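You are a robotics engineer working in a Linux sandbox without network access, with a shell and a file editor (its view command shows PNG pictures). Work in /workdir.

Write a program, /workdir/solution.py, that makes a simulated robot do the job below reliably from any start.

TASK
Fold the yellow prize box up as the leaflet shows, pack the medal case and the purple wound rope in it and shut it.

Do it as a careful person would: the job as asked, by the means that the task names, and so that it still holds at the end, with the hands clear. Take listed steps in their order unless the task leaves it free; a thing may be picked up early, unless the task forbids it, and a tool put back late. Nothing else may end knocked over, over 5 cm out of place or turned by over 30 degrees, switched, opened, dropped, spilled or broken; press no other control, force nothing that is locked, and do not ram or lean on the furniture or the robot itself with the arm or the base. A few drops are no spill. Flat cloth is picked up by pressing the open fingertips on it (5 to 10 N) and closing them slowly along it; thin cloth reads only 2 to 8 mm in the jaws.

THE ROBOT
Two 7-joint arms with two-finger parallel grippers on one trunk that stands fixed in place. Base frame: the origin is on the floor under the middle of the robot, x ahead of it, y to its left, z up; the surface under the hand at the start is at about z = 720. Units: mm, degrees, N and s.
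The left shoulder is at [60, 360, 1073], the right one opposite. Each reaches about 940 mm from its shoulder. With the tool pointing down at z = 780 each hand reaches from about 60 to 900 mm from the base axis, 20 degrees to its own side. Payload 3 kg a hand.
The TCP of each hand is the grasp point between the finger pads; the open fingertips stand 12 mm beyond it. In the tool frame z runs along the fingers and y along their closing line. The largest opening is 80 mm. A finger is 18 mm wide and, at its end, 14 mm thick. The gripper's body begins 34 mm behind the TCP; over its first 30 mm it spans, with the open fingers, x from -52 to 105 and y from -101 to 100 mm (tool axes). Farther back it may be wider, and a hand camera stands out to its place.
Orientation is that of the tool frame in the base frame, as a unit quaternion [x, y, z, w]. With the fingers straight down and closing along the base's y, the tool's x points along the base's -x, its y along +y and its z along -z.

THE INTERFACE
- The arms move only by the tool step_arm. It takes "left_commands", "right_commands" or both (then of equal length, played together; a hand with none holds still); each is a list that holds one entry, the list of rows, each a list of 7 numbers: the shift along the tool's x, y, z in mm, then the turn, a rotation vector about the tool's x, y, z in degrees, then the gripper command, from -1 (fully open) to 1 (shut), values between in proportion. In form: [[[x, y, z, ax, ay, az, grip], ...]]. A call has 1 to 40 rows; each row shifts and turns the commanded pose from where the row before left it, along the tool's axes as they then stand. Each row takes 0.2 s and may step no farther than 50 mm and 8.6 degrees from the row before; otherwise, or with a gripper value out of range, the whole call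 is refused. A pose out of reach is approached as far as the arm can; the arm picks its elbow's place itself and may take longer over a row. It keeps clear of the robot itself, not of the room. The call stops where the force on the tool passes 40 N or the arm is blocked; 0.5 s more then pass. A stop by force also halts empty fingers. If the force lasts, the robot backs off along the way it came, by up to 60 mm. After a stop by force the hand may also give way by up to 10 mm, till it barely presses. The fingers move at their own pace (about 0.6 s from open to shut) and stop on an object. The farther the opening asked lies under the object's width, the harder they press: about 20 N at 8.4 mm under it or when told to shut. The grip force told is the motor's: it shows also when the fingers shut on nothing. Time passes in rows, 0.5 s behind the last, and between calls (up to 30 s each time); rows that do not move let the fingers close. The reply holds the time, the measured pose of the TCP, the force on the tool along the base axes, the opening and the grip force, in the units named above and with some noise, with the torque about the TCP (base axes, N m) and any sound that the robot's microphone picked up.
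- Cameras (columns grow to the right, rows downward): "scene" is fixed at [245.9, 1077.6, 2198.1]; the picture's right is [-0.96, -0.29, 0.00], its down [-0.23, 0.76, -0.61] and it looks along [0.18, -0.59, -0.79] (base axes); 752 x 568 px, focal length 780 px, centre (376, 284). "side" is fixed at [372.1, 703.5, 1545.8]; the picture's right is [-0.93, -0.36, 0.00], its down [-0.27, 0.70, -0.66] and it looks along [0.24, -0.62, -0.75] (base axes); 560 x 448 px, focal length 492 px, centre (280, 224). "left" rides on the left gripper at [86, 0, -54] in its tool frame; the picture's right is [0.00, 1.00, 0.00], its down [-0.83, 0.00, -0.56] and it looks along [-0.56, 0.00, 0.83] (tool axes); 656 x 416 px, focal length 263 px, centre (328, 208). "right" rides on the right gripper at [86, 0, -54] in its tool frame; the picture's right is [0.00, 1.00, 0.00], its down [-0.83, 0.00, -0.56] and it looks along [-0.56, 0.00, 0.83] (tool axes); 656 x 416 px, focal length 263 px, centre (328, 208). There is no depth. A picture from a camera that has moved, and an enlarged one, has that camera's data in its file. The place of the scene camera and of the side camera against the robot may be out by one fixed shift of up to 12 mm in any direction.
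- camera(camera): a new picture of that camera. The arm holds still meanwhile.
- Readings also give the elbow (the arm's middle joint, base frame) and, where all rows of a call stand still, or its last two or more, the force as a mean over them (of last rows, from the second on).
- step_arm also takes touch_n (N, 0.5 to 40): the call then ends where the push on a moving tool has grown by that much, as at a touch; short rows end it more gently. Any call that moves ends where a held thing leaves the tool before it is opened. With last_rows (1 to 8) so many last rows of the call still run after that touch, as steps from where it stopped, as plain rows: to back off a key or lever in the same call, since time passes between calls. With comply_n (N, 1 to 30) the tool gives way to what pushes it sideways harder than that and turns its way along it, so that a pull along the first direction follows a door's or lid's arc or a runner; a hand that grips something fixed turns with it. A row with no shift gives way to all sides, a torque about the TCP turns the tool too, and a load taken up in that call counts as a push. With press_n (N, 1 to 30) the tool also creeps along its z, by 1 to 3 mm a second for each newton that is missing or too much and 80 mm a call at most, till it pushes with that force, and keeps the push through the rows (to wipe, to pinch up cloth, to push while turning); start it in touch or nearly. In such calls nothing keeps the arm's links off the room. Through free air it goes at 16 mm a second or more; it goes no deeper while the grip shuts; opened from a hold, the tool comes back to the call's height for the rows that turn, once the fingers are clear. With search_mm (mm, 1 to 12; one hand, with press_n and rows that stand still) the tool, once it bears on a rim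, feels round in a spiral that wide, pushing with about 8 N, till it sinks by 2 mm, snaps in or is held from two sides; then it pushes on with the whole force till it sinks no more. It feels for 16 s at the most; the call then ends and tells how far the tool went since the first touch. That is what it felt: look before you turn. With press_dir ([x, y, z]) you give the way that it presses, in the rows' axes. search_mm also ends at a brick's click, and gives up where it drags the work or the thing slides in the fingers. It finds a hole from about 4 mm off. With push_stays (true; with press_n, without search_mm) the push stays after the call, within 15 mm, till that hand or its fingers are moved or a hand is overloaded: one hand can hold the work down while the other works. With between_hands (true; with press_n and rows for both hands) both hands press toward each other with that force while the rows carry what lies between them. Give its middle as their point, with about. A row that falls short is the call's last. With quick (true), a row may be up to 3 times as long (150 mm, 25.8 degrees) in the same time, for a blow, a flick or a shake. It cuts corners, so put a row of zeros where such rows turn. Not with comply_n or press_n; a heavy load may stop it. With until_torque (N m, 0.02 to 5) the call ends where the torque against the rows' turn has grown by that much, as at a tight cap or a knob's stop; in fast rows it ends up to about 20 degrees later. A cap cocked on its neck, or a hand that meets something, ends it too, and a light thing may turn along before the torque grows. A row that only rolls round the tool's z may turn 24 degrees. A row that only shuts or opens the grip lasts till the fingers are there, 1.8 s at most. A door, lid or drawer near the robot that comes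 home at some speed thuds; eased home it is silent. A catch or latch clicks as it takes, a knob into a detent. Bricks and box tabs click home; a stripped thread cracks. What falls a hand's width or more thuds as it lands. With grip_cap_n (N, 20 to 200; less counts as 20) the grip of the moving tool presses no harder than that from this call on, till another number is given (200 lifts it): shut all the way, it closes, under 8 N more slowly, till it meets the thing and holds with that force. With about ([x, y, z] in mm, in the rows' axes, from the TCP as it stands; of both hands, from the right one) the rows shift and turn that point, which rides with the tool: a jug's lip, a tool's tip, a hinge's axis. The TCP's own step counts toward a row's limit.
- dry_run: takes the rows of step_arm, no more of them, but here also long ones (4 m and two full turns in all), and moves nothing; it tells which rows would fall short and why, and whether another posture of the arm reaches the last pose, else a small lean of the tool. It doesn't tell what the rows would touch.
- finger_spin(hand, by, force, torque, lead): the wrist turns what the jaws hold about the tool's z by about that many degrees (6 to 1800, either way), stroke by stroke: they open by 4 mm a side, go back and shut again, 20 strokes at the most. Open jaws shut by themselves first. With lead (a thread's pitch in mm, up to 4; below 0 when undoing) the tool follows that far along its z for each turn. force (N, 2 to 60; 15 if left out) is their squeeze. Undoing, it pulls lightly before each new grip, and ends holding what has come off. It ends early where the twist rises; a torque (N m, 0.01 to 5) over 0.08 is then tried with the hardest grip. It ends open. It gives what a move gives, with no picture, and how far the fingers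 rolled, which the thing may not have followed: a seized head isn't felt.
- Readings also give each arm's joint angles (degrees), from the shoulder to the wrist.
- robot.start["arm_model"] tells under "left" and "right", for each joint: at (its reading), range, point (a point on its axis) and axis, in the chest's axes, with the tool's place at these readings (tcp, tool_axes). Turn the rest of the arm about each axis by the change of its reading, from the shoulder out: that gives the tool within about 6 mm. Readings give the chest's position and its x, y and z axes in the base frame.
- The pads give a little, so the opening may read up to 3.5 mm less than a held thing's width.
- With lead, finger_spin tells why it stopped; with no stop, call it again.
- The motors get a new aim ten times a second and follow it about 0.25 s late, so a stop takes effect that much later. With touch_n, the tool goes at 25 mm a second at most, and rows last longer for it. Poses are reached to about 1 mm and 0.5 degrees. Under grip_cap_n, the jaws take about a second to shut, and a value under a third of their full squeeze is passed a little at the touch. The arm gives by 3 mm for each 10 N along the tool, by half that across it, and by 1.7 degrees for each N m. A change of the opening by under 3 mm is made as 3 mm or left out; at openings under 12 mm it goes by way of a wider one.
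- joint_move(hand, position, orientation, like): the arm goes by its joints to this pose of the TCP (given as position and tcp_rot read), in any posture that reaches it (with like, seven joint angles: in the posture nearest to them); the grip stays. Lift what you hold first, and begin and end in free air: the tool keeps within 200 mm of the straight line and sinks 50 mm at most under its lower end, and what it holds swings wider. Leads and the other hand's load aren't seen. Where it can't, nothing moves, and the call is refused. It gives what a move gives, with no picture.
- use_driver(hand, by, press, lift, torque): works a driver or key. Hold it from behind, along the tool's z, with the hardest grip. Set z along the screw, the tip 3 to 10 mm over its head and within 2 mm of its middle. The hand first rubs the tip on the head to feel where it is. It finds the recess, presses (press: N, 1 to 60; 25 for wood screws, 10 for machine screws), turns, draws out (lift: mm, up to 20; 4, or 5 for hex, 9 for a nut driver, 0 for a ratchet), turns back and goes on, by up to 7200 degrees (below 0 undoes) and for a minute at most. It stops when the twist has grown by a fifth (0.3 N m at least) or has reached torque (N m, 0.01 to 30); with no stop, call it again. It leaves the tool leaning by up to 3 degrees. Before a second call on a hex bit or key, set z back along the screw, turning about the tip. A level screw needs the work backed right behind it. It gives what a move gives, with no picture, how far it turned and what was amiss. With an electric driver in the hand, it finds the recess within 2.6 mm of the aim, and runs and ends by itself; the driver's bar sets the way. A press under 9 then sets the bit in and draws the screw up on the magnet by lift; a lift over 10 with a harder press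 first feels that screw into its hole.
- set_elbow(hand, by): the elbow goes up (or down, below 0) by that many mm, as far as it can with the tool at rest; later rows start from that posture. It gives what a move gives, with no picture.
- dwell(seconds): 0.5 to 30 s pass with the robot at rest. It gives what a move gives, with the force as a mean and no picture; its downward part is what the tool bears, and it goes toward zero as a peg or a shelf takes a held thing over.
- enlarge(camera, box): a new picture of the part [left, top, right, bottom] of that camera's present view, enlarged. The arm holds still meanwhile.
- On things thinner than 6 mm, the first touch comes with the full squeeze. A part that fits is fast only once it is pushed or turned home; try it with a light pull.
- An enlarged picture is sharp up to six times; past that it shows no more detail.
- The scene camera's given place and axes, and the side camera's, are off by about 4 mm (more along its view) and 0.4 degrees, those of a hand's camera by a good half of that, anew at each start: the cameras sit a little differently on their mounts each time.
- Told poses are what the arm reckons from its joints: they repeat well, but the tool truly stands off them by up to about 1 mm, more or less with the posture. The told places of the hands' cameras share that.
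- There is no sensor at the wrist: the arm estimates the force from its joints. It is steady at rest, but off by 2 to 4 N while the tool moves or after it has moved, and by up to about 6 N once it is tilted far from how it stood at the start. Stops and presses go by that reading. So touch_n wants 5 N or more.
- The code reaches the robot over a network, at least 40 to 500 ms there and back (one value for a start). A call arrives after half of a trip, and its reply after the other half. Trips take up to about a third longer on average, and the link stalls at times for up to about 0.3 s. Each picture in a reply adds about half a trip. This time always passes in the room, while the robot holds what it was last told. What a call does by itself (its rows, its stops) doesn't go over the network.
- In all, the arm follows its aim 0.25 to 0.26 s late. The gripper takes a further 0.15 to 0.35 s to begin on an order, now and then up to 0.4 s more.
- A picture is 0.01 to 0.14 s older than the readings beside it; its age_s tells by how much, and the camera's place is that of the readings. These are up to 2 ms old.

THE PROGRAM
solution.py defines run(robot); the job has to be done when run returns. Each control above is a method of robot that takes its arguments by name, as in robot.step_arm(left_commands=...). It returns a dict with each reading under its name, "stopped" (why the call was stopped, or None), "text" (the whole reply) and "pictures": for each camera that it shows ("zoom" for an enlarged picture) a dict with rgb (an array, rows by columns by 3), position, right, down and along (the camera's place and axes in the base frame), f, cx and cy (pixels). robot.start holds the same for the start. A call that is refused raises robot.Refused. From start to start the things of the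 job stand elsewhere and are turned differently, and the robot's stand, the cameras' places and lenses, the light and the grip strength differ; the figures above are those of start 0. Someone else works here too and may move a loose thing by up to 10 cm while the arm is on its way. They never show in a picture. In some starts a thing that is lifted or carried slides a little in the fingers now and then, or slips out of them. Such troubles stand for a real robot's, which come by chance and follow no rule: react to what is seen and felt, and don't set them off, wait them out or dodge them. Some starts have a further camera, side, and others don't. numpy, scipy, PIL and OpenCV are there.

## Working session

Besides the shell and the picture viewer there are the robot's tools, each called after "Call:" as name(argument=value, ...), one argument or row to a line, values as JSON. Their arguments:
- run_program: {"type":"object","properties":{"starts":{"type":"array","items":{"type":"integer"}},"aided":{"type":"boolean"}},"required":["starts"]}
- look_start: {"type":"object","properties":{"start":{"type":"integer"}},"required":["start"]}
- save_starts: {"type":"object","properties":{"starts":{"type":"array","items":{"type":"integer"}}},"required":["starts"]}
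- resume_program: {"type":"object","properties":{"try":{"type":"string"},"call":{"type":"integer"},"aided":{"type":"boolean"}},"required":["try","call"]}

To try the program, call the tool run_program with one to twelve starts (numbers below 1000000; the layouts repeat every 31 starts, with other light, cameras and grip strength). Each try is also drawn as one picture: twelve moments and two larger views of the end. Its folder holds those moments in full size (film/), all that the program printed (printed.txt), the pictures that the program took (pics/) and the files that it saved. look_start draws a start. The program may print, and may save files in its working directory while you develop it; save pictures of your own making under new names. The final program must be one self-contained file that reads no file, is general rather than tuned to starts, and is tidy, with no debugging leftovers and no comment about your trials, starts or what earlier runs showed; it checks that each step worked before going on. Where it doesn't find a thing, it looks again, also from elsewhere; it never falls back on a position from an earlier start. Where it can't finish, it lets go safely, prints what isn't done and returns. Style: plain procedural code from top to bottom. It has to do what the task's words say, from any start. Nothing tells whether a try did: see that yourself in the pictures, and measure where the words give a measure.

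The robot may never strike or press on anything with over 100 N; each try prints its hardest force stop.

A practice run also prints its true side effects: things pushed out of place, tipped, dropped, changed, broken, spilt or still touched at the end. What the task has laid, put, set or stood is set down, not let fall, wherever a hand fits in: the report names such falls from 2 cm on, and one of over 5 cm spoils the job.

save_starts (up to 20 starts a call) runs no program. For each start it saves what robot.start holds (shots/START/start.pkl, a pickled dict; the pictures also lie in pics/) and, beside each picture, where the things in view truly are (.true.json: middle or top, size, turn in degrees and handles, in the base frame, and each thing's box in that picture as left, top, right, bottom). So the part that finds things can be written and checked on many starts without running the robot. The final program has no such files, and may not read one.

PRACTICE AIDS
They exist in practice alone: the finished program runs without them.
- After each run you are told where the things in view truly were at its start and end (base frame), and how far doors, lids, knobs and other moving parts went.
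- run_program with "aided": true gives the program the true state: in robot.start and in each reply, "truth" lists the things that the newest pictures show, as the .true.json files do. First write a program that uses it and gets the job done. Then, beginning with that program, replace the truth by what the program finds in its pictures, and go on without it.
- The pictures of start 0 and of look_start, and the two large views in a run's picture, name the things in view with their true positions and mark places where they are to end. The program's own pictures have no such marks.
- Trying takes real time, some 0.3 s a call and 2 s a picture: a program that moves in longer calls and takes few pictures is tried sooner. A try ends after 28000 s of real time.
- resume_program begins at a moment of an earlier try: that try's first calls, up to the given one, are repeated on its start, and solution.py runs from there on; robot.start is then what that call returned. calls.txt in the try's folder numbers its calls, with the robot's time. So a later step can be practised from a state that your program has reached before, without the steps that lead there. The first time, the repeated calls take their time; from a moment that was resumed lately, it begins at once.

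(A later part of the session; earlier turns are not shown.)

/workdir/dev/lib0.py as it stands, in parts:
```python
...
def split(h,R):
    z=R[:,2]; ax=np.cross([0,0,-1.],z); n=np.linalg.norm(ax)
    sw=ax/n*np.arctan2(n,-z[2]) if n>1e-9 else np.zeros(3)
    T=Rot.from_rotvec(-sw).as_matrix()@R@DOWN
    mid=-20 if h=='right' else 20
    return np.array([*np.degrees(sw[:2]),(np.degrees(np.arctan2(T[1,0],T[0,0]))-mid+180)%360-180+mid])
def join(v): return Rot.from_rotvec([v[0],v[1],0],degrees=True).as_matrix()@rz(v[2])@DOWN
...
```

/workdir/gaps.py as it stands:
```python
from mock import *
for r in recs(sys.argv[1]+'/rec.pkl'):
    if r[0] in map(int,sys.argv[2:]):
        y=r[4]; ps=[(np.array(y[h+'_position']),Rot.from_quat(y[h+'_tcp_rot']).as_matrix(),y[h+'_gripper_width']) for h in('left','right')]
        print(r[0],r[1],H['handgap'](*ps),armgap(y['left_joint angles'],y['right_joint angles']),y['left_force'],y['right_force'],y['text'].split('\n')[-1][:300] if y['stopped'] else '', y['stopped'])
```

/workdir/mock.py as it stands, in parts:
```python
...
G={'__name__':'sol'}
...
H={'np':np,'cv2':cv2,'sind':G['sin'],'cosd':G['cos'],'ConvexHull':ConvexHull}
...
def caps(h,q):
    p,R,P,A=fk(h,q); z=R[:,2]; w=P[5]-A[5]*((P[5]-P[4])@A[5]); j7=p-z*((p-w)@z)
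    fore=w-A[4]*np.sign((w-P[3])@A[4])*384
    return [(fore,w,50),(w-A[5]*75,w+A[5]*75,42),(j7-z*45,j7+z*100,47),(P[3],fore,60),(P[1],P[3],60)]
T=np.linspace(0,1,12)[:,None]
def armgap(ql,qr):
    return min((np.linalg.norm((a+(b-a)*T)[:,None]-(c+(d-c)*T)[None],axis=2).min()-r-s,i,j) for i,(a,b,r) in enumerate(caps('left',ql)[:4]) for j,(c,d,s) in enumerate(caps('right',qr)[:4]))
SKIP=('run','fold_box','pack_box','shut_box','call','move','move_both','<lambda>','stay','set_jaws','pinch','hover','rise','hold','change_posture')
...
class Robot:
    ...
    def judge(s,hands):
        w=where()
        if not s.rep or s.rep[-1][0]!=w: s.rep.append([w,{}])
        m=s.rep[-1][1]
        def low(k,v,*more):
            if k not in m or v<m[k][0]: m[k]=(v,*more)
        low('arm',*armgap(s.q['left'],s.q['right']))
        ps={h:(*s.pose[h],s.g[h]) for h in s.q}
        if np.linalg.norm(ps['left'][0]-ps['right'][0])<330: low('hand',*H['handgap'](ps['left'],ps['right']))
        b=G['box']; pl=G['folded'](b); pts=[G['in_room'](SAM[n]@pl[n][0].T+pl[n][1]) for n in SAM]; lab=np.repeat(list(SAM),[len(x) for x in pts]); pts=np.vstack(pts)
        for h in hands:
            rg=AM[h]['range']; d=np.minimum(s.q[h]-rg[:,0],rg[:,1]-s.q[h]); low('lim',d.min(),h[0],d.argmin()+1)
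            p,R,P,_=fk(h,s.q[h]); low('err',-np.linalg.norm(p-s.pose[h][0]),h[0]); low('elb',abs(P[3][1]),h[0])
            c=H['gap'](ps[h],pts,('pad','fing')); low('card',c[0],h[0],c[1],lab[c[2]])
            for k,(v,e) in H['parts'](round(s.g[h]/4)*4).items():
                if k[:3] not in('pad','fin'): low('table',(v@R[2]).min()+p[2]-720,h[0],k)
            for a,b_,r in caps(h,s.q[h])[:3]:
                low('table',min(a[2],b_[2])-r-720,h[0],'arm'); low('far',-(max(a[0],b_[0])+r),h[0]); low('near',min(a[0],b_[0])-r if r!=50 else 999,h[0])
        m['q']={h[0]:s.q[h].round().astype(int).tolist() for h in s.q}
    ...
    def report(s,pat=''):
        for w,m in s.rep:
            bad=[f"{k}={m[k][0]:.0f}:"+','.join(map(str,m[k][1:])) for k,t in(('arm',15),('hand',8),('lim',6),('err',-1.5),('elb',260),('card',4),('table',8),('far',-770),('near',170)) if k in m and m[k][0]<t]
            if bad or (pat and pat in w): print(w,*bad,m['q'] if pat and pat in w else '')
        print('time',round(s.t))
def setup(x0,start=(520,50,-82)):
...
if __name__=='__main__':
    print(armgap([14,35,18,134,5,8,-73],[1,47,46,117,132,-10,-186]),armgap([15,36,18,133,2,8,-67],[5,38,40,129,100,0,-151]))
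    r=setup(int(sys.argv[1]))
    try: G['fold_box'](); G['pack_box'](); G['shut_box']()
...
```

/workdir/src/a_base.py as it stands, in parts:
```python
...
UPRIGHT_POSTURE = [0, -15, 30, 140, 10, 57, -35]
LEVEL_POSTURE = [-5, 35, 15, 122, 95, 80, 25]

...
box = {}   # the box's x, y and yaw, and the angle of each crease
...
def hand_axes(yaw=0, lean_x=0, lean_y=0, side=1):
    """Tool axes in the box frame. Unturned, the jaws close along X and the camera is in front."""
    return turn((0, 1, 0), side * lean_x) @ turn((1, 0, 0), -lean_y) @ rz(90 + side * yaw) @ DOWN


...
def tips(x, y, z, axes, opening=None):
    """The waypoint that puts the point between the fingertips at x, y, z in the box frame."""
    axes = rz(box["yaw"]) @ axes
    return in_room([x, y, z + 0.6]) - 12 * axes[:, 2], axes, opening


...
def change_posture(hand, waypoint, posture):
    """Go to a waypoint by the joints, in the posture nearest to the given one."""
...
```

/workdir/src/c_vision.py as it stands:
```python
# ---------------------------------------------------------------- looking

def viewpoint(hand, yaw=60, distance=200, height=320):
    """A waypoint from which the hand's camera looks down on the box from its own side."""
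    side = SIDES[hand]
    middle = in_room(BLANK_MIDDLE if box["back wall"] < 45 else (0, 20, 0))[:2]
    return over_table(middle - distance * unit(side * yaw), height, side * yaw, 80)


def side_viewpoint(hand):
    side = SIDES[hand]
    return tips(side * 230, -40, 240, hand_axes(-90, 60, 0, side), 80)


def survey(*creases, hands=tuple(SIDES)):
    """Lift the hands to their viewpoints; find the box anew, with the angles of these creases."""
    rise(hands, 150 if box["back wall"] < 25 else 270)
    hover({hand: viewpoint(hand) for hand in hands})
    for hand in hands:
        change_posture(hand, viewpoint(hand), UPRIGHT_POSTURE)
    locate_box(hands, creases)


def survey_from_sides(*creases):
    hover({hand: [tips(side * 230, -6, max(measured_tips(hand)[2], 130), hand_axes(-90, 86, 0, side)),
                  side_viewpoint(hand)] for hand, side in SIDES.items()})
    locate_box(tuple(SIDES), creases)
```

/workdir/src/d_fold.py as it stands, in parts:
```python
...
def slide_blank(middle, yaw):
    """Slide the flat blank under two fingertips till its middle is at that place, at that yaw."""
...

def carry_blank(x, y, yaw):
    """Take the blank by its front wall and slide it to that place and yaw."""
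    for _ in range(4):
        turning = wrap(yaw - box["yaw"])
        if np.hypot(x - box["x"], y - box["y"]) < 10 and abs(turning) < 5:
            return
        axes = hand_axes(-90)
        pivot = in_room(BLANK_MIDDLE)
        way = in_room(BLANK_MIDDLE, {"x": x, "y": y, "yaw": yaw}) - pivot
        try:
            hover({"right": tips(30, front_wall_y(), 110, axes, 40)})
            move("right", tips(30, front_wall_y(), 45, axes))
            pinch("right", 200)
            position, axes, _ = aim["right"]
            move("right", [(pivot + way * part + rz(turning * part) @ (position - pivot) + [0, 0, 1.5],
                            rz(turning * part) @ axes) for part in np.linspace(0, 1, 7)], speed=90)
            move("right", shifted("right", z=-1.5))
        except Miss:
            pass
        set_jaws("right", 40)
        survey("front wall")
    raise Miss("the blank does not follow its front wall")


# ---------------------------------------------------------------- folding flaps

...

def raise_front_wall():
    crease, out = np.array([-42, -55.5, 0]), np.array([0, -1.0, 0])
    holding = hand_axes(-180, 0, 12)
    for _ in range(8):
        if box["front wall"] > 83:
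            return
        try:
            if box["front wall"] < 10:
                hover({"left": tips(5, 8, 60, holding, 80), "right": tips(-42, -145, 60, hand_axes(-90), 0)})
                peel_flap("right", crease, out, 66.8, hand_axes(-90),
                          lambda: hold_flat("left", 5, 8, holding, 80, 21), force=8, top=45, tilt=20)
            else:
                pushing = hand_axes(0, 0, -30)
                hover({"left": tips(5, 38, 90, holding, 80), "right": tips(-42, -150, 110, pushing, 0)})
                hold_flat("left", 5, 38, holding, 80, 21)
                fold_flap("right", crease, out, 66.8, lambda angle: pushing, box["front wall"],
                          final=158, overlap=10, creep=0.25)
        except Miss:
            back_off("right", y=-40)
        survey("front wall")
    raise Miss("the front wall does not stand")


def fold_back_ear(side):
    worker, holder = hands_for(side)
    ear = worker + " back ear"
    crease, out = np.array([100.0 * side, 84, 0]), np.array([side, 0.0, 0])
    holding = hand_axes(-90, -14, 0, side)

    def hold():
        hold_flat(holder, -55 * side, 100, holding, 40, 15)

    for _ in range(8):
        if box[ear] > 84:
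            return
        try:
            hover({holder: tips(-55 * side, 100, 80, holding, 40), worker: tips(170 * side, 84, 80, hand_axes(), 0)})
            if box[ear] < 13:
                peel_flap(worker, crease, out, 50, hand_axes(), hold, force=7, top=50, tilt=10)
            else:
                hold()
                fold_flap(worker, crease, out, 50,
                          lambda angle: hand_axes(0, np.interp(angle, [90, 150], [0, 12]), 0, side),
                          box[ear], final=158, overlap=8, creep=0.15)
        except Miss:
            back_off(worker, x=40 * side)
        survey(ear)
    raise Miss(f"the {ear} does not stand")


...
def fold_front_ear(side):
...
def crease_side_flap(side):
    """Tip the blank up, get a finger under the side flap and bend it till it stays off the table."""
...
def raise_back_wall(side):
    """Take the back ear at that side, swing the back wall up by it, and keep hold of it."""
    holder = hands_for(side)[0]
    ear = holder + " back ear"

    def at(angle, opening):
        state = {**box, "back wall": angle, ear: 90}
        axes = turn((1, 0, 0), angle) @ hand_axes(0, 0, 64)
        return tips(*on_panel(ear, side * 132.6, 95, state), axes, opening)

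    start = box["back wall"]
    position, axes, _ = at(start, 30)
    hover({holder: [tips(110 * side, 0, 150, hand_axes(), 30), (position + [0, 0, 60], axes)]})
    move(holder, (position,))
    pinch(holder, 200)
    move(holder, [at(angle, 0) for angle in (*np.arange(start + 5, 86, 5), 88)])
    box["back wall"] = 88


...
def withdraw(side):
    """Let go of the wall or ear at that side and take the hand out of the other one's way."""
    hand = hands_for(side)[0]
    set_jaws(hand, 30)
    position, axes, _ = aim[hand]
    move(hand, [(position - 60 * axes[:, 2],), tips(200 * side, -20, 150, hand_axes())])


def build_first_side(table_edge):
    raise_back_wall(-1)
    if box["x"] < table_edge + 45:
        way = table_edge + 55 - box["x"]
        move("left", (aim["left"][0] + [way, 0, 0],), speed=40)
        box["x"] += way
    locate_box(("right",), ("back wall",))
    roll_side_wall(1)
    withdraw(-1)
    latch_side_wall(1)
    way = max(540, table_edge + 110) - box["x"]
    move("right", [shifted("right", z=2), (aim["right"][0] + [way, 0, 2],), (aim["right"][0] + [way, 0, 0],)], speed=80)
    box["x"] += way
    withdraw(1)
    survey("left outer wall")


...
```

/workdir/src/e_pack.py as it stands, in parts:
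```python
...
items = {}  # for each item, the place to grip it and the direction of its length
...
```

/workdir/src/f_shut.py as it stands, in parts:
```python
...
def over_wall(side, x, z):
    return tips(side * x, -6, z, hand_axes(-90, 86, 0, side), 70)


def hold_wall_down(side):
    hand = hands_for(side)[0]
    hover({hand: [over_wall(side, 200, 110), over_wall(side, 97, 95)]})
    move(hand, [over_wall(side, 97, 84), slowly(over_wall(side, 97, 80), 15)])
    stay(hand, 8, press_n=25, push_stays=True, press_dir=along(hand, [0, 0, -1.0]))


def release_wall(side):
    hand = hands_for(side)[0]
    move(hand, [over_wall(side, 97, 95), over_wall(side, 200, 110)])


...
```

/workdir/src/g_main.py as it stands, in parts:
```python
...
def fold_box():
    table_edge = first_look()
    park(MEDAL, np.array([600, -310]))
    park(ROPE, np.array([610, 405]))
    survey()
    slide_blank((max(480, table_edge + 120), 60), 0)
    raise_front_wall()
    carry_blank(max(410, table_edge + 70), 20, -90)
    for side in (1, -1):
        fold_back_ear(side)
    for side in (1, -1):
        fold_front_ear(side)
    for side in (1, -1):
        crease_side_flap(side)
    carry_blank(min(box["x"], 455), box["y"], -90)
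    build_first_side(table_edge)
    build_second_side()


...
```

View /workdir/pics/a.png

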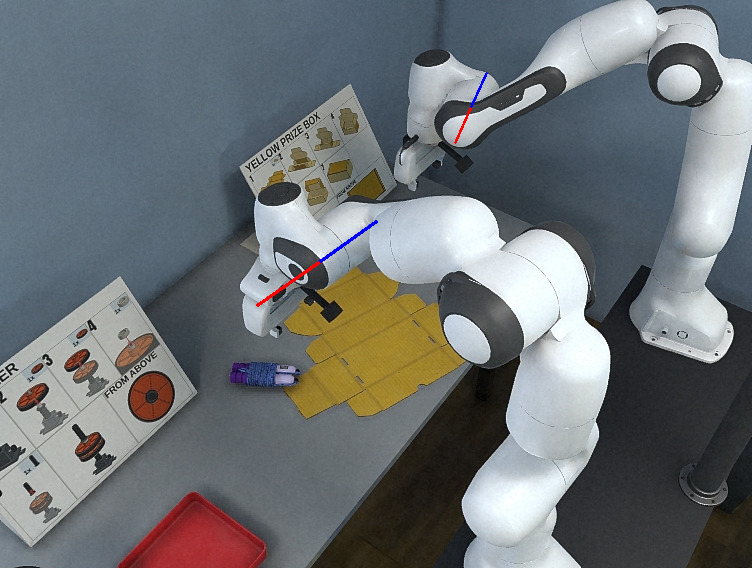

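```bash
cd /workdir; python3 - <<'E'
s=open('mock.py').read()
a=s.index("    fore=w-");b=s.index("T=np.linspace")
s=s[:a]+'''    f=A[4]*np.sign((w-P[3])@A[4]); b=A[5]*(1 if h=='right' else -1)
    return [(w-f*384,w-f*170,55),(w-b*10,w+b*88,45),(j7-z*45,j7+z*100,46),(w+b*85,w+b*65-f*190,32),(w,j7,46),(P[3],w-f*384,60),(P[1],P[3],60)]
'''+s[b:]
s=s.replace("caps('left',ql)[:4]","caps('left',ql)[:6]").replace("caps('right',qr)[:4]","caps('right',qr)[:6]").replace("caps(h,s.q[h])[:3]","caps(h,s.q[h])[:5]").replace("if r!=50 else","if r!=55 else")
s=s.replace("    print(armgap([14,35,18,134,5,8,-73],[1,47,46,117,132,-10,-186]),armgap([15,36,18,133,2,8,-67],[5,38,40,129,100,0,-151]))\n","")
s=s.replace("('elb',260)","('elb',200)")
s=s.replace("        b=G['box']; pl=","""        for h,o in(('left','right'),('right','left')):
            for i,(a,b_,r) in enumerate(caps(h,s.q[h])[:5]):
                c=H['gap'](ps[o],a+(b_-a)*T); low('armhand',c[0]-r*(c[0]!=99),h[0],i,c[1])
        b=G['box']; pl=""").replace("(('arm',15),","(('arm',15),('armhand',15),")
open('mock.py','w').write(s)
s=open('src/d_fold.py').read()
a=s.index("def carry_blank");b=s.index("# ---------------------------------------------------------------- folding flaps")
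s=s[:a]+s[a:b].replace('"right"','"left"').replace('tips(30,','tips(-30,')+s[b:]
open('src/d_fold.py','w').write(s)
E
python3 gaps.py runs/093_start18 55 66 | cut -c1-150; python3 mock.py 345 | cut -c1-200
```

```text
55 raise_front_wall/fold_flap (np.float64(13.903480039784434), 'block', 'block') (np.float64(21.879574054738157), 1, 4) [0.5, 2.6, 1.8] [0.3, -0.2, 2.
66 raise_front_wall/fold_flap (np.float64(15.368363785767595), 'block', 'block') (np.float64(14.577278734469346), 1, 1) [1.0, 0.9, -0.7] [-1.4, -1.0, 
slide_blank/survey near=86:l 
slide_blank near=105:r 
slide_blank/survey near=81:r 
raise_front_wall near=104:l 
raise_front_wall/peel_flap/hold_flat hand=7:block,body 
raise_front_wall/peel_flap hand=6:block,body 
raise_front_wall/survey near=85:l 
raise_front_wall near=104:l 
raise_front_wall/fold_flap armhand=10:l,2,block 
raise_front_wall/survey near=85:l 
carry_blank armhand=-5:l,2,block hand=-5:link6,block near=98:l 
carry_blank/survey near=93:r 
fold_back_ear near=108:l 
fold_back_ear/survey near=63:r 
fold_back_ear near=95:r 
fold_back_ear/survey near=69:l 
fold_back_ear near=93:l 
fold_back_ear/survey near=66:l 
fold_back_ear near=93:l 
fold_back_ear/survey near=68:l 
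fold_front_ear near=76:r 
fold_front_ear/pinch_front_wall arm=14:1,1 
fold_front_ear arm=-43:1,1 near=161:r 
fold_front_ear/survey arm=11:1,1 near=74:l 
fold_front_ear near=72:l 
fold_front_ear arm=12:1,1 near=168:l 
fold_front_ear/survey near=72:r 
crease_side_flap near=75:l 
crease_side_flap table=7:r,body 
crease_side_flap/survey near=73:r 
crease_side_flap near=79:r 
crease_side_flap table=7:l,body 
crease_side_flap/survey near=70:l 
build_first_side/raise_back_wall err=-8:l elb=120:l far=-793:l near=82:l 
build_first_side/roll_side_wall hand=8:body,body card=1:r,body,right inner wall near=85:r 
build_first_side/withdraw armhand=8:r,1,pilot hand=8:body,body elb=120:l near=162:l 
build_first_side/latch_side_wall elb=155:r 
build_first_side elb=183:r card=-27:r,link7,tuck flap 
build_first_side/withdraw elb=183:r 
build_first_side/survey near=141:l 
build_second_side/roll_side_wall card=1:l,body,left inner wall 
build_second_side/latch_side_wall elb=183:l 
pack card=-2:r,body,right inner wall 
pack/let_go_of card=-2:r,body,right inner wall 
pack card=-2:l,body,left wall top 
pack/let_go_of card=-2:l,body,left wall top 
fold_wing/hold_wall_down card=-5:l,body,left lid wing 
fold_wing card=-24:r,body,right lid wing 
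fold_wing/release_wall card=-5:l,body,left lid wing 
fold_wing card=-24:l,body,left lid wing 
shut_lid/tuck_lid_in card=3:l,carr-,left wall top 
time 772
```

```bash
cd /workdir; python3 - <<'E'
s=open('src/d_fold.py').read()
a=s.index("def raise_front_wall");b=s.index("def fold_back_ear")
t=s[a:b].replace("[-42, -55.5, 0]","[PAR['wx'], -55.5, 0]").replace("tips(-42,","tips(PAR['wx'],").replace("tips(5,","tips(PAR['hx'],").replace('"left", 5,','"left", PAR["hx"],').replace("hand_axes(-180, 0, 12)","hand_axes(-180, PAR['hlx'], PAR['hl'])").replace("hand_axes(0, 0, -30)","hand_axes(0, 0, -PAR['wl'])")
open('src/d_fold.py','w').write(s[:a]+t+s[b:])
s=open('src/c_vision.py').read()
s=s.replace("yaw=60, distance=200","yaw=80, distance=200")
open('src/c_vision.py','w').write(s)
E
cat > scan.py <<'E'
from mock import *
import itertools,multiprocessing as mp
def one(a):
    fn,par=a; G['PAR']=par; r=setup(345,(par.get('cx',480),par.get('cy',10),par.get('yaw',0))); G['box'].update(par.get('state',{}))
    q1=par.get('q1',0); G['UPRIGHT_POSTURE'][:]=[q1,-15,35-q1,140,10,57,-55]
    try:
        G['survey'](); r.rep=[]; eval(fn,G)
    except Exception as e: return par,repr(e)
    m={}
    for w,x in r.rep:
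        for k,v in x.items():
            if k!='q' and (k not in m or v[0]<m[k][0]): m[k]=(*v,w.split('/')[-1][:9])
    return par,m
def scan(fn,keys=('arm','armhand','hand','lim','err','card','table','elb'),full=(),**grid):
    jobs=[(fn,dict(zip(grid,v))) for v in itertools.product(*grid.values())]
    with mp.Pool(2) as p:
        for par,m in p.imap(one,jobs):
            print(' '.join(f'{k}={v}' for k,v in par.items() if len(grid[k])>1),'|',m if isinstance(m,str) else ' '.join(f"{k}={m[k][0]:.0f}"+(':'+','.join(map(str,m[k][1:])) if k in full else '') for k in keys if k in m),flush=True)
E
cat > s1.py <<'E'
from scan import *
scan('raise_front_wall()',wx=[-55,55],hx=[-12,12],hl=[12,22],hlx=[0],wl=[27],q1=[-20,5],cx=[480,530])
E
OMP_NUM_THREADS=1 python3 s1.py
```

```text
wx=-55 hx=-12 hl=12 q1=-20 cx=480 | arm=21 armhand=9 hand=3 lim=20 err=-0 card=8 table=14 elb=251
wx=-55 hx=-12 hl=12 q1=-20 cx=530 | arm=25 armhand=9 hand=3 lim=27 err=-0 card=8 table=14 elb=274
wx=-55 hx=-12 hl=12 q1=5 cx=480 | arm=6 armhand=9 hand=3 lim=18 err=-0 card=8 table=14 elb=241
wx=-55 hx=-12 hl=12 q1=5 cx=530 | arm=-6 armhand=9 hand=3 lim=26 err=-0 card=8 table=14 elb=262
wx=-55 hx=-12 hl=22 q1=-20 cx=480 | arm=-12 armhand=25 hand=9 lim=20 err=-0 card=8 table=14 elb=249
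wx=-55 hx=-12 hl=22 q1=-20 cx=530 | arm=5 armhand=25 hand=9 lim=27 err=-0 card=8 table=14 elb=268
wx=-55 hx=-12 hl=22 q1=5 cx=480 | arm=-50 armhand=25 hand=9 lim=18 err=-0 card=8 table=14 elb=241
wx=-55 hx=-12 hl=22 q1=5 cx=530 | arm=-37 armhand=25 hand=9 lim=26 err=-0 card=8 table=14 elb=262
wx=-55 hx=12 hl=12 q1=-20 cx=480 | arm=22 armhand=9 hand=15 lim=20 err=-0 card=8 table=14 elb=255
wx=-55 hx=12 hl=12 q1=-20 cx=530 | arm=22 armhand=9 hand=15 lim=27 err=-0 card=8 table=14 elb=276
wx=-55 hx=12 hl=12 q1=5 cx=480 | arm=-6 armhand=9 hand=15 lim=18 err=-0 card=8 table=14 elb=241
wx=-55 hx=12 hl=12 q1=5 cx=530 | arm=-15 armhand=9 hand=15 lim=26 err=-0 card=8 table=14 elb=262
wx=-55 hx=12 hl=22 q1=-20 cx=480 | arm=-14 armhand=25 hand=21 lim=20 err=-0 card=8 table=14 elb=252
wx=-55 hx=12 hl=22 q1=-20 cx=530 | arm=10 armhand=25 hand=21 lim=27 err=-0 card=8 table=14 elb=271
wx=-55 hx=12 hl=22 q1=5 cx=480 | arm=-48 armhand=25 hand=21 lim=18 err=-0 card=8 table=14 elb=241
wx=-55 hx=12 hl=22 q1=5 cx=530 | arm=-31 armhand=25 hand=21 lim=26 err=-0 card=8 table=14 elb=262
wx=55 hx=-12 hl=12 q1=-20 cx=480 | arm=33 armhand=9 hand=15 lim=26 err=-0 card=8 table=14 elb=251
wx=55 hx=-12 hl=12 q1=-20 cx=530 | arm=53 armhand=9 hand=15 lim=34 err=-0 card=8 table=14 elb=274
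wx=55 hx=-12 hl=12 q1=5 cx=480 | arm=16 armhand=9 hand=15 lim=25 err=-0 card=8 table=14 elb=255
wx=55 hx=-12 hl=12 q1=5 cx=530 | arm=27 armhand=9 hand=15 lim=34 err=-0 card=8 table=14 elb=265
wx=55 hx=-12 hl=22 q1=-20 cx=480 | arm=28 armhand=25 hand=21 lim=25 err=-0 card=8 table=14 elb=249
wx=55 hx=-12 hl=22 q1=-20 cx=530 | arm=52 armhand=25 hand=21 lim=33 err=-0 card=8 table=14 elb=268
wx=55 hx=-12 hl=22 q1=5 cx=480 | arm=-9 armhand=25 hand=21 lim=25 err=-0 card=8 table=14 elb=267
wx=55 hx=-12 hl=22 q1=5 cx=530 | arm=8 armhand=25 hand=21 lim=33 err=-0 card=8 table=14 elb=267
wx=55 hx=12 hl=12 q1=-20 cx=480 | arm=39 armhand=9 hand=3 lim=27 err=-0 card=8 table=14 elb=255
wx=55 hx=12 hl=12 q1=-20 cx=530 | arm=44 armhand=9 hand=3 lim=35 err=-0 card=8 table=14 elb=276
wx=55 hx=12 hl=12 q1=5 cx=480 | arm=17 armhand=9 hand=3 lim=26 err=-0 card=8 table=14 elb=259
wx=55 hx=12 hl=12 q1=5 cx=530 | arm=27 armhand=9 hand=3 lim=35 err=-0 card=8 table=14 elb=267
wx=55 hx=12 hl=22 q1=-20 cx=480 | arm=21 armhand=25 hand=9 lim=26 err=-0 card=8 table=14 elb=252
wx=55 hx=12 hl=22 q1=-20 cx=530 | arm=45 armhand=25 hand=9 lim=34 err=-0 card=8 table=14 elb=271
wx=55 hx=12 hl=22 q1=5 cx=480 | arm=-17 armhand=25 hand=9 lim=26 err=-0 card=8 table=14 elb=267
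wx=55 hx=12 hl=22 q1=5 cx=530 | arm=-3 armhand=25 hand=9 lim=34 err=-0 card=8 table=14 elb=267
```

```bash
cd /workdir; cat > s1.py <<'E'
from scan import *
scan('raise_front_wall()',wx=[55],hx=[-15,-40],hl=[18],hlx=[0],wl=[27],q1=[-45,-30],yaw=[-15,0,15],cx=[490],full=('arm',))
Q=[-45,-30,-15,0]; F={'front wall':88}
B={**F,'left back ear':93,'right back ear':93}; E={**B,'left front ear':91,'right front ear':91}; S={**E,'left outer wall':23,'right outer wall':23}
for fn,st in(('slide_blank((480,60),-20)',{}),('fold_back_ear(1)',F),('fold_front_ear(1)',B),('crease_side_flap(1)',E),('build_first_side(300)',S)):
    print(fn); scan(fn,q1=Q,state=[st],yaw=[-90],cx=[410,455],cy=[20],full=('arm','lim'))
E
OMP_NUM_THREADS=1 python3 s1.py
```

```text
hx=-15 q1=-45 yaw=-15 | arm=10:2,1,peel_flap armhand=2 hand=21 lim=19 err=-0 card=8 table=14 elb=107
hx=-15 q1=-45 yaw=0 | arm=-3:2,1,peel_flap armhand=-6 hand=21 lim=16 err=-0 card=8 table=14 elb=112
hx=-15 q1=-45 yaw=15 | arm=-7:2,1,peel_flap armhand=-9 hand=21 lim=16 err=-1 card=8 table=14 elb=113
hx=-15 q1=-30 yaw=-15 | arm=36:1,1,fold_flap armhand=19 hand=21 lim=25 err=-0 card=8 table=14 elb=230
hx=-15 q1=-30 yaw=0 | arm=65:2,2,fold_flap armhand=19 hand=21 lim=27 err=-0 card=8 table=14 elb=220
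hx=-15 q1=-30 yaw=15 | arm=64:4,1,fold_flap armhand=19 hand=21 lim=24 err=-20 card=8 table=14 elb=227
hx=-40 q1=-45 yaw=-15 | arm=10:2,1,peel_flap armhand=2 hand=21 lim=19 err=-34 card=8 table=14 elb=107
hx=-40 q1=-45 yaw=0 | arm=2:2,1,peel_flap armhand=-4 hand=21 lim=16 err=-2 card=8 table=14 elb=112
hx=-40 q1=-45 yaw=15 | arm=4:2,1,peel_flap armhand=-5 hand=21 lim=16 err=-1 card=8 table=14 elb=113
hx=-40 q1=-30 yaw=-15 | arm=49:1,1,fold_flap armhand=32 hand=21 lim=25 err=-0 card=8 table=14 elb=224
hx=-40 q1=-30 yaw=0 | arm=65:2,1,fold_flap armhand=32 hand=21 lim=25 err=-0 card=8 table=14 elb=217
hx=-40 q1=-30 yaw=15 | arm=62:4,1,fold_flap armhand=32 hand=21 lim=22 err=-63 card=8 table=14 elb=239
slide_blank((480,60),-20)
q1=-45 cx=410 | arm=79:1,1,slide_bla armhand=99 hand=59 lim=13:l,4,survey err=-0 card=27 table=31 elb=79
q1=-45 cx=455 | arm=79:1,1,slide_bla armhand=99 hand=59 lim=13:l,4,survey err=-8 card=27 table=31 elb=98
q1=-30 cx=410 | arm=67:1,1,slide_bla armhand=99 hand=59 lim=13:l,4,survey err=-0 card=27 table=31 elb=107
q1=-30 cx=455 | arm=68:1,1,slide_bla armhand=99 hand=59 lim=13:l,4,survey err=-0 card=27 table=31 elb=122
q1=-15 cx=410 | arm=118:1,1,survey armhand=99 hand=59 lim=14:l,4,survey err=-0 card=27 table=31 elb=250
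q1=-15 cx=455 | arm=119:1,1,survey armhand=99 hand=59 lim=14:l,4,survey err=-0 card=27 table=31 elb=258
q1=0 cx=410 | arm=115:1,1,survey armhand=99 hand=59 lim=15:l,4,survey err=-0 card=27 table=31 elb=254
q1=0 cx=455 | arm=114:1,1,survey armhand=99 hand=59 lim=15:l,4,survey err=-0 card=27 table=31 elb=267
fold_back_ear(1)
q1=-45 cx=410 | arm=50:2,1,fold_flap armhand=33 hand=13 lim=19:r,3,fold_flap err=-0 card=24 table=31 elb=116
q1=-45 cx=455 | arm=51:1,1,fold_flap armhand=33 hand=13 lim=18:r,3,fold_flap err=-1 card=24 table=31 elb=119
q1=-30 cx=410 | arm=83:1,1,survey armhand=33 hand=13 lim=26:l,4,fold_back err=-30 card=24 table=31 elb=225
q1=-30 cx=455 | arm=97:2,2,fold_flap armhand=33 hand=13 lim=33:l,4,fold_back err=-0 card=24 table=31 elb=237
q1=-15 cx=410 | arm=97:2,2,fold_flap armhand=33 hand=13 lim=26:l,4,fold_back err=-0 card=24 table=31 elb=270
q1=-15 cx=455 | arm=97:2,2,fold_flap armhand=33 hand=13 lim=33:l,4,fold_back err=-0 card=24 table=31 elb=280
q1=0 cx=410 | arm=93:1,1,survey armhand=33 hand=13 lim=26:l,4,fold_back err=-4 card=24 table=31 elb=296
q1=0 cx=455 | arm=88:1,1,fold_flap armhand=33 hand=13 lim=33:l,4,fold_back err=-0 card=24 table=31 elb=271
fold_front_ear(1)
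q1=-45 cx=410 | arm=18:1,1,survey armhand=99 hand=26 lim=9:r,4,fold_fron err=-1 card=5 table=71 elb=230
q1=-45 cx=455 | arm=53:1,1,fold_fron armhand=99 hand=26 lim=15:r,4,fold_fron err=-1 card=5 table=71 elb=241
q1=-30 cx=410 | arm=25:1,1,survey armhand=99 hand=26 lim=10:r,4,fold_fron err=-0 card=5 table=71 elb=230
q1=-30 cx=455 | arm=58:1,1,survey armhand=99 hand=26 lim=15:r,4,fold_fron err=-0 card=5 table=71 elb=230
q1=-15 cx=410 | arm=26:1,1,fold_fron armhand=99 hand=26 lim=10:r,4,fold_fron err=-0 card=5 table=71 elb=262
q1=-15 cx=455 | arm=64:1,1,fold_fron armhand=99 hand=26 lim=15:r,4,fold_fron err=-0 card=5 table=71 elb=263
q1=0 cx=410 | arm=-21:1,1,fold_fron armhand=36 hand=26 lim=11:r,4,fold_fron err=-0 card=5 table=71 elb=251
q1=0 cx=455 | arm=24:1,1,fold_fron armhand=99 hand=26 lim=16:r,4,fold_fron err=-0 card=5 table=71 elb=266
crease_side_flap(1)
q1=-45 cx=410 | arm=124:1,1,survey armhand=99 hand=99 lim=13:l,4,crease_si err=-15 card=7 table=7 elb=223
q1=-45 cx=455 | arm=138:1,1,crease_si armhand=99 hand=99 lim=19:l,4,crease_si err=-0 card=7 table=7 elb=220
q1=-30 cx=410 | arm=132:1,1,survey armhand=99 hand=99 lim=14:r,4,survey err=-1 card=7 table=7 elb=231
q1=-30 cx=455 | arm=134:1,1,survey armhand=99 hand=99 lim=19:l,4,crease_si err=-0 card=7 table=7 elb=230
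q1=-15 cx=410 | arm=153:1,1,survey armhand=99 hand=99 lim=14:r,4,survey err=-0 card=7 table=7 elb=266
q1=-15 cx=455 | arm=152:1,1,survey armhand=99 hand=99 lim=20:l,4,crease_si err=-0 card=7 table=7 elb=268
q1=0 cx=410 | arm=164:1,1,crease_si armhand=99 hand=99 lim=13:r,4,crease_si err=-0 card=7 table=7 elb=264
q1=0 cx=455 | arm=175:1,1,survey armhand=99 hand=99 lim=20:l,4,crease_si err=-0 card=7 table=7 elb=270
build_first_side(300)
q1=-45 cx=410 | arm=-49:1,1,withdraw armhand=-21 hand=8 lim=13:l,4,withdraw err=-0 card=-27 table=12 elb=89
q1=-45 cx=455 | arm=-31:1,1,withdraw armhand=-21 hand=8 lim=19:l,3,raise_bac err=-0 card=-27 table=12 elb=97
q1=-30 cx=410 | arm=-52:1,1,withdraw armhand=-17 hand=8 lim=13:l,4,withdraw err=-0 card=-27 table=12 elb=104
q1=-30 cx=455 | arm=-25:1,1,withdraw armhand=-14 hand=8 lim=10:l,3,raise_bac err=-15 card=-27 table=12 elb=123
q1=-15 cx=410 | arm=62:2,1,withdraw armhand=15 hand=8 lim=11:l,4,withdraw err=-51 card=-27 table=12 elb=124
q1=-15 cx=455 | arm=74:2,1,withdraw armhand=28 hand=8 lim=2:l,7,raise_bac err=-9 card=-27 table=12 elb=168
q1=0 cx=410 | arm=58:4,1,withdraw armhand=9 hand=8 lim=10:l,4,withdraw err=-28 card=-27 table=12 elb=117
q1=0 cx=455 | arm=66:2,1,withdraw armhand=20 hand=8 lim=11:l,7,withdraw err=-1 card=-27 table=12 elb=123
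```

```bash
cd /workdir; grep -h "  q " runs/070*/printed.txt runs/08[0-2]*/printed.txt | cut -c1-110 | head -16; python3 - <<'E'
import re
s=open('/workdir/src/d_fold.py').read()
s=s.replace("PAR['wx']","55").replace("PAR['hx']","-20").replace('PAR["hx"]',"-20").replace("PAR['hlx'], PAR['hl']","0, 18").replace("-PAR['wl']","-27")
open('/workdir/src/d_fold.py','w').write(s)
E
sed -i 's/^UPRIGHT_POSTURE.*/UPRIGHT_POSTURE = [-22, -15, 57, 140, 10, 57, -55]/' src/a_base.py; python3 mock.py 345 build_ | grep build_ | cut -c1-220
```

```text
  q right [18.5, 73.6, 6.2, 52.5, 16.2, 114.1, 20.8] [366.9, -248.0, 1083.0]
  q right [35.5, 26.3, -2.2, 130.9, 8.4, 26.5, 25.2] [236.0, -237.8, 1320.1]
  q right [73.4, 33.2, -31.9, 146.5, 1.2, -12.4, 46.4] [167.9, -150.1, 1298.9]
  q left [13.3, 25.4, 19.4, 147.1, 25.3, 3.1, 6.2] [254.1, 285.9, 1325.0]
  q right [73.5, 33.4, -31.9, 146.5, 1.4, -12.5, 46.4] [168.1, -149.9, 1297.9]
  q left [39.7, 27.7, -4.3, 143.5, 14.5, 8.9, 22.4] [232.9, 224.0, 1314.9]
  q right [77.3, 32.6, -34.2, 136.6, 77.1, 25.9, -25.9] [155.0, -148.1, 1301.8]
  q left [-65.7, 63.6, 59.2, 129.0, 41.9, 48.3, 37.6] [248.9, 606.0, 1176.0]
  q right [-35.3, 46.0, 33.1, 123.0, 72.8, 70.8, 21.8] [311.0, -482.1, 1243.0]
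  q left [-54.9, 74.4, 57.5, 124.7, 44.1, 38.6, 31.8] [299.1, 579.1, 1115.9]
  q right [-31.8, 46.0, 36.4, 123.3, 78.2, 67.0, 20.1] [318.0, -462.1, 1245.2]
  q left [-55.1, 74.6, 57.3, 125.1, 43.9, 39.2, 32.0] [297.9, 580.0, 1113.9]
  q right [-31.9, 45.9, 36.5, 123.5, 78.5, 66.8, 19.7] [318.0, -462.9, 1245.1]
build_first_side/raise_back_wall elb=110:l far=-793:l near=142:l {'l': [-90, -39, 143, 136, 120, 1, -58], 'r': [-16, -29, 40, 144, 21, 61, -71]}
build_first_side/roll_side_wall arm=-40:1,1 armhand=-14:l,1,pilot hand=8:body,body card=1:r,body,right inner wall near=143:r {'l': [-90, -39, 143, 136, 120, 1, -58], 'r': [8, 30, 33, 145, 49, -2, -13]}
build_first_side/withdraw arm=-49:1,1 armhand=-2:l,1,pilot hand=8:body,body err=-43:l elb=110:l {'l': [-42, -23, 73, 160, 42, 34, -7], 'r': [8, 30, 33, 145, 49, -2, -13]}
build_first_side/latch_side_wall elb=162:r {'l': [-42, -23, 73, 160, 42, 34, -7], 'r': [56, 25, -13, 144, 25, 13, 20]}
build_first_side elb=192:r card=-27:r,link7,tuck flap {'l': [-42, -23, 73, 160, 42, 34, -7], 'r': [48, 35, -15, 124, 22, 24, 15]}
build_first_side/withdraw elb=192:r {'l': [-42, -23, 73, 160, 42, 34, -7], 'r': [50, 11, -28, 139, 9, 32, 15]}
build_first_side/survey near=123:l {'l': [-33, -14, 48, 132, 12, 58, -72], 'r': [56, -8, -34, 129, -5, 58, -54]}
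build_second_side {'l': [-29, -13, 45, 132, 11, 58, -71], 'r': [-5, 39, 33, 122, -43, 30, 60]}
build_second_side/roll_side_wall card=1:l,body,left inner wall {'l': [0, 35, 25, 132, 17, 11, 3], 'r': [-5, 39, 33, 122, -43, 30, 60]}
build_second_side/withdraw {'l': [0, 35, 25, 132, 17, 11, 3], 'r': [-32, 15, 51, 138, -22, 34, 37]}
build_second_side/latch_side_wall {'l': [29, 32, -2, 129, 3, 20, 25], 'r': [-32, 15, 51, 138, -22, 34, 37]}
build_second_side/withdraw {'l': [23, 8, -6, 141, 2, 31, 16], 'r': [-32, 15, 51, 138, -22, 34, 37]}
build_second_side/survey {'l': [28, -9, -11, 132, -2, 57, -61], 'r': [-30, -11, 50, 129, 10, 58, -66]}
```

```bash
cd /workdir; python3 - <<'E'
s=open('mock.py').read()
s=s.replace("low('elb',abs(P[3][1]),h[0])","low('elb',min(np.linalg.norm((a+(b_-a)*T)[:,:2],axis=1).min()-r for a,b_,r in caps(h,s.q[h])),h[0])").replace("('elb',200)","('elb',140)").replace(",('near',170)","")
open('mock.py','w').write(s)
s=open('src/d_fold.py').read()
s=s.replace("""    start = box["back wall"]
""","""    start = box["back wall"]
    change_posture(holder, viewpoint(holder), [PAR['b1'], -15, 35 - PAR['b1'], 140, 10, 57, -55])
""").replace("    box[\"x\"] += way\n    withdraw(1)","    box[\"x\"] += way\n    withdraw(1)")
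open('src/d_fold.py','w').write(s)
E
cat > s1.py <<'E'
from scan import *
F={'front wall':88}
B={**F,'left back ear':93,'right back ear':93}; E={**B,'left front ear':91,'right front ear':91}; S={**E,'left outer wall':23,'right outer wall':23}
scan('build_first_side(300)',keys=('arm','armhand','lim','err','elb','far'),q1=[-22],b1=[-10,0,10,20,30],state=[S],yaw=[-90],cx=[410,435,455],cy=[20],full=('arm','lim','err'))
E
OMP_NUM_THREADS=1 python3 s1.py
```

```text
b1=-10 cx=410 | arm=65:2,1,withdraw armhand=18 lim=11:l,4,withdraw err=-55:l,raise_bac elb=125 far=-788
b1=-10 cx=435 | arm=72:2,1,withdraw armhand=26 lim=14:l,4,withdraw err=-5:l,raise_bac elb=149 far=-813
b1=-10 cx=455 | arm=78:2,1,withdraw armhand=31 lim=1:l,7,raise_bac err=-13:l,raise_bac elb=196 far=-833
b1=0 cx=410 | arm=65:2,1,withdraw armhand=18 lim=10:l,4,withdraw err=-28:l,raise_bac elb=117 far=-788
b1=0 cx=435 | arm=72:2,1,withdraw armhand=26 lim=13:l,6,raise_bac err=-6:l,raise_bac elb=144 far=-813
b1=0 cx=455 | arm=78:2,1,roll_side armhand=31 lim=11:l,7,withdraw err=-1:l,raise_bac elb=149 far=-833
b1=10 cx=410 | arm=65:2,1,withdraw armhand=18 lim=11:l,4,withdraw err=-0:l,raise_bac elb=122 far=-788
b1=10 cx=435 | arm=72:2,1,withdraw armhand=26 lim=10:l,6,raise_bac err=-0:l,raise_bac elb=130 far=-813
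b1=10 cx=455 | arm=78:2,1,withdraw armhand=31 lim=15:l,6,raise_bac err=-0:l,raise_bac elb=164 far=-833
b1=20 cx=410 | arm=65:2,1,withdraw armhand=18 lim=11:l,4,withdraw err=-0:l,raise_bac elb=131 far=-788
b1=20 cx=435 | arm=72:2,1,withdraw armhand=26 lim=14:l,4,withdraw err=-0:l,withdraw elb=159 far=-813
b1=20 cx=455 | arm=78:2,1,withdraw armhand=31 lim=17:l,4,withdraw err=-0:l,withdraw elb=176 far=-833
b1=30 cx=410 | arm=65:2,1,withdraw armhand=18 lim=11:l,4,withdraw err=-0:l,withdraw elb=148 far=-788
b1=30 cx=435 | arm=72:2,1,withdraw armhand=26 lim=14:l,4,withdraw err=-0:l,survey elb=163 far=-813
b1=30 cx=455 | arm=78:2,1,roll_side armhand=31 lim=17:l,4,withdraw err=-0:l,raise_bac elb=175 far=-833
```

```bash
cd /workdir; python3 - <<'E'
import re
def sub(f,*pairs):
    s=open('src/'+f).read()
    for a,b in pairs:
        assert a in s,(f,a); s=s.replace(a,b)
    open('src/'+f,'w').write(s)
sub('a_base.py',("UPRIGHT_POSTURE = [-22, -15, 57, 140, 10, 57, -55]","ELBOW_OUT = [-22, -15, 57, 140, 10, 57, -55]  # postures, as joint angles\nELBOW_UP = [27, -15, 8, 140, 0, 57, -55]"),("LEVEL_POSTURE","HAND_LEVEL"))
sub('c_vision.py',("UPRIGHT_POSTURE","ELBOW_OUT"))
sub('d_fold.py',("[PAR['b1'], -15, 35 - PAR['b1'], 140, 10, 57, -55]","ELBOW_UP"),('if box["front wall"] < 10:','if box["front wall"] < 12:'))
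sub('f_shut.py',("LEVEL_POSTURE","HAND_LEVEL"),("[over_wall(side, 200, 110), over_wall(side, 97, 95)]","[over_wall(side, 200, 100), over_wall(side, 130, 88)]"),("[over_wall(side, 97, 95), over_wall(side, 200, 110)]","[over_wall(side, 97, 88), over_wall(side, 200, 100)]"))
sub('g_main.py',("carry_blank(max(410, table_edge + 70), 20, -90)","carry_blank(max(440, table_edge + 70), 45, -90)"))
E
cat > sub.py <<'E'
def sub(f,*pairs):
    s=open('/workdir/src/'+f).read()
    for a,b in pairs:
        assert a in s,(f,a); s=s.replace(a,b)
    open('/workdir/src/'+f,'w').write(s)
E
sed -i "s/UPRIGHT_POSTURE/ELBOW_OUT/; s/q1=par.get('q1',0)/q1=par.get('q1',-22)/" scan.py
for x in 295 450; do python3 mock.py $x | grep -v "card=[0-9]\|card=-2:" | cut -c1-150 > /tmp/m$x & done; wait; cat /tmp/m295 /tmp/m450; ./b src/aid.py src/truth.py
```

```text
carry_blank armhand=-10:l,2,block hand=-13:link6,block 
crease_side_flap table=7:r,body 
crease_side_flap table=7:l,body 
build_first_side/raise_back_wall far=-818:l 
build_first_side/withdraw hand=8:body,body 
build_first_side card=-27:r,link7,tuck flap 
fold_wing/hold_wall_down card=-0:l,carr-,left lid wing 
fold_wing card=-24:r,body,right lid wing 
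fold_wing card=-24:l,body,left lid wing 
time 786
carry_blank armhand=-10:l,2,block hand=-13:link6,block 
crease_side_flap table=7:r,body 
crease_side_flap table=7:l,body 
build_first_side/raise_back_wall far=-833:l 
build_first_side card=-12:l,body,lid 
build_first_side/withdraw hand=8:body,body 
build_first_side card=-27:r,link7,tuck flap 
fold_wing/hold_wall_down card=-0:l,carr-,left lid wing 
fold_wing card=-24:r,body,right lid wing 
fold_wing card=-24:l,body,left lid wing 
time 785
```

Call:
run_program(
  starts=[18],
  aided=true,
)

```text
start 18: the program ran to its end; ended at 938 s after 471 calls; force stops 4, the hardest at 40 N; side effects: none; picture: runs/094_start18/film.png
truly, at the start (base frame, mm): yellow prize box middle [506.0, 49.0, 721.0], turned -82.0 degrees; medal case middle [592.0, -296.0, 728.0], turned 169.0 degrees; yellow prize box inside top [510.0, 50.0, 723.0], turned -82.0 degrees; purple wound rope middle [644.0, 465.0, 736.0], turned -83.0 degrees; yellow prize box right inner wall middle [534.0, -159.0, 721.0], turned to 0.0 degrees (shut 90.0, open 0.0); yellow prize box right wall top middle [529.0, -123.0, 721.0], turned to 0.0 degrees (shut 90.0, open 0.0); yellow prize box right outer wall middle [524.0, -86.0, 721.0], turned to -0.0 degrees (shut 90.0, open 0.0); yellow prize box right front ear middle [436.0, -86.0, 721.0], turned to -0.0 degrees (shut 90.0, open 0.0); yellow prize box right back ear middle [609.0, -63.0, 721.0], turned to 0.0 degrees (shut 90.0, open 0.0); yellow prize box left inner wall middle [479.0, 258.0, 721.0], turned to 0.0 degrees (shut 90.0, open 0.0); yellow prize box left wall top middle [484.0, 222.0, 721.0], turned to 0.0 degrees (shut 90.0, open 0.0); yellow prize box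 right lid wing middle [696.0, -43.0, 721.0], turned to 0.0 degrees (shut 90.0, open 0.0); yellow prize box left back ear middle [577.0, 184.0, 721.0], turned to 0.0 degrees (shut 90.0, open 0.0); yellow prize box left outer wall middle [488.0, 185.0, 721.0], turned to -0.0 degrees (shut 90.0, open 0.0); yellow prize box front wall middle [418.0, 38.0, 721.0], turned to 0.0 degrees (shut 90.0, open 0.0); yellow prize box left lid wing middle [666.0, 188.0, 721.0], turned to 0.0 degrees (shut 90.0, open 0.0)
truly, at the end (base frame, mm): yellow prize box middle [539.0, 42.0, 721.0], turned -90.0 degrees; yellow prize box inside top [543.0, 42.0, 723.0], turned -90.0 degrees; purple wound rope middle [537.0, 47.0, 756.0], turned -2.0 degrees; yellow prize box right wall top middle [539.0, -59.0, 788.0], turned to 92.8 degrees (shut 90.0, open 0.0); yellow prize box left wall top middle [539.0, 142.0, 788.0], turned to 92.1 degrees (shut 90.0, open 0.0); yellow prize box right outer wall middle [539.0, -62.0, 755.0], turned to 89.6 degrees (shut 90.0, open 0.0); yellow prize box right front ear middle [507.0, -58.0, 754.0], turned to 89.8 degrees (shut 90.0, open 0.0); yellow prize box left outer wall middle [539.0, 145.0, 755.0], turned to 89.6 degrees (shut 90.0, open 0.0); yellow prize box left front ear middle [508.0, 142.0, 754.0], turned to 89.5 degrees (shut 90.0, open 0.0); yellow prize box right lid wing middle [540.0, -48.0, 762.0], turned to 96.3 degrees (shut 90.0, open 0.0); yellow prize box right inner wall middle [539.0, -55.0, 755.0], turned to 86.6 degrees (shut 90.0, open 0.0); yellow prize box left lid wing middle [541.0, 131.0, 762.0], turned to 95.8 degrees (shut 90.0, open 0.0); yellow prize box left inner wall middle [539.0, 138.0, 755.0], turned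 to 87.3 degrees (shut 90.0, open 0.0); yellow prize box right back ear middle [569.0, -58.0, 753.0], turned to 89.8 degrees (shut 90.0, open 0.0); yellow prize box left back ear middle [569.0, 142.0, 753.0], turned to 89.5 degrees (shut 90.0, open 0.0); yellow prize box lid middle [539.0, 42.0, 786.0], turned to 91.5 degrees (shut 90.0, open 0.0)
truly, parts that move: yellow prize box right inner wall turns from 90 (shut) to 0 (open) degrees: 0 at the start, -0.1 to 113.2 on the way, 86.6 at the end; yellow prize box right wall top turns from 90 (shut) to 0 (open) degrees: 0 at the start, 0 to 97.7 on the way, 92.8 at the end; yellow prize box right outer wall turns from 90 (shut) to 0 (open) degrees: -0 at the start, -0 to 90.4 on the way, 89.6 at the end; yellow prize box right front ear turns from 90 (shut) to 0 (open) degrees: -0 at the start, -41.1 to 160.8 on the way, 89.8 at the end; yellow prize box right back ear turns from 90 (shut) to 0 (open) degrees: 0 at the start, 0 to 157.5 on the way, 89.8 at the end; yellow prize box left inner wall turns from 90 (shut) to 0 (open) degrees: 0 at the start, -0.1 to 109.8 on the way, 87.3 at the end; yellow prize box left wall top turns from 90 (shut) to 0 (open) degrees: 0 at the start, 0 to 98 on the way, 92.1 at the end; yellow prize box right lid wing turns from 90 (shut) to 0 (open) degrees: 0 at the start, 0 to 168.9 on the way, 96.3 at the end
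FAILED the lid does not stay shut
```

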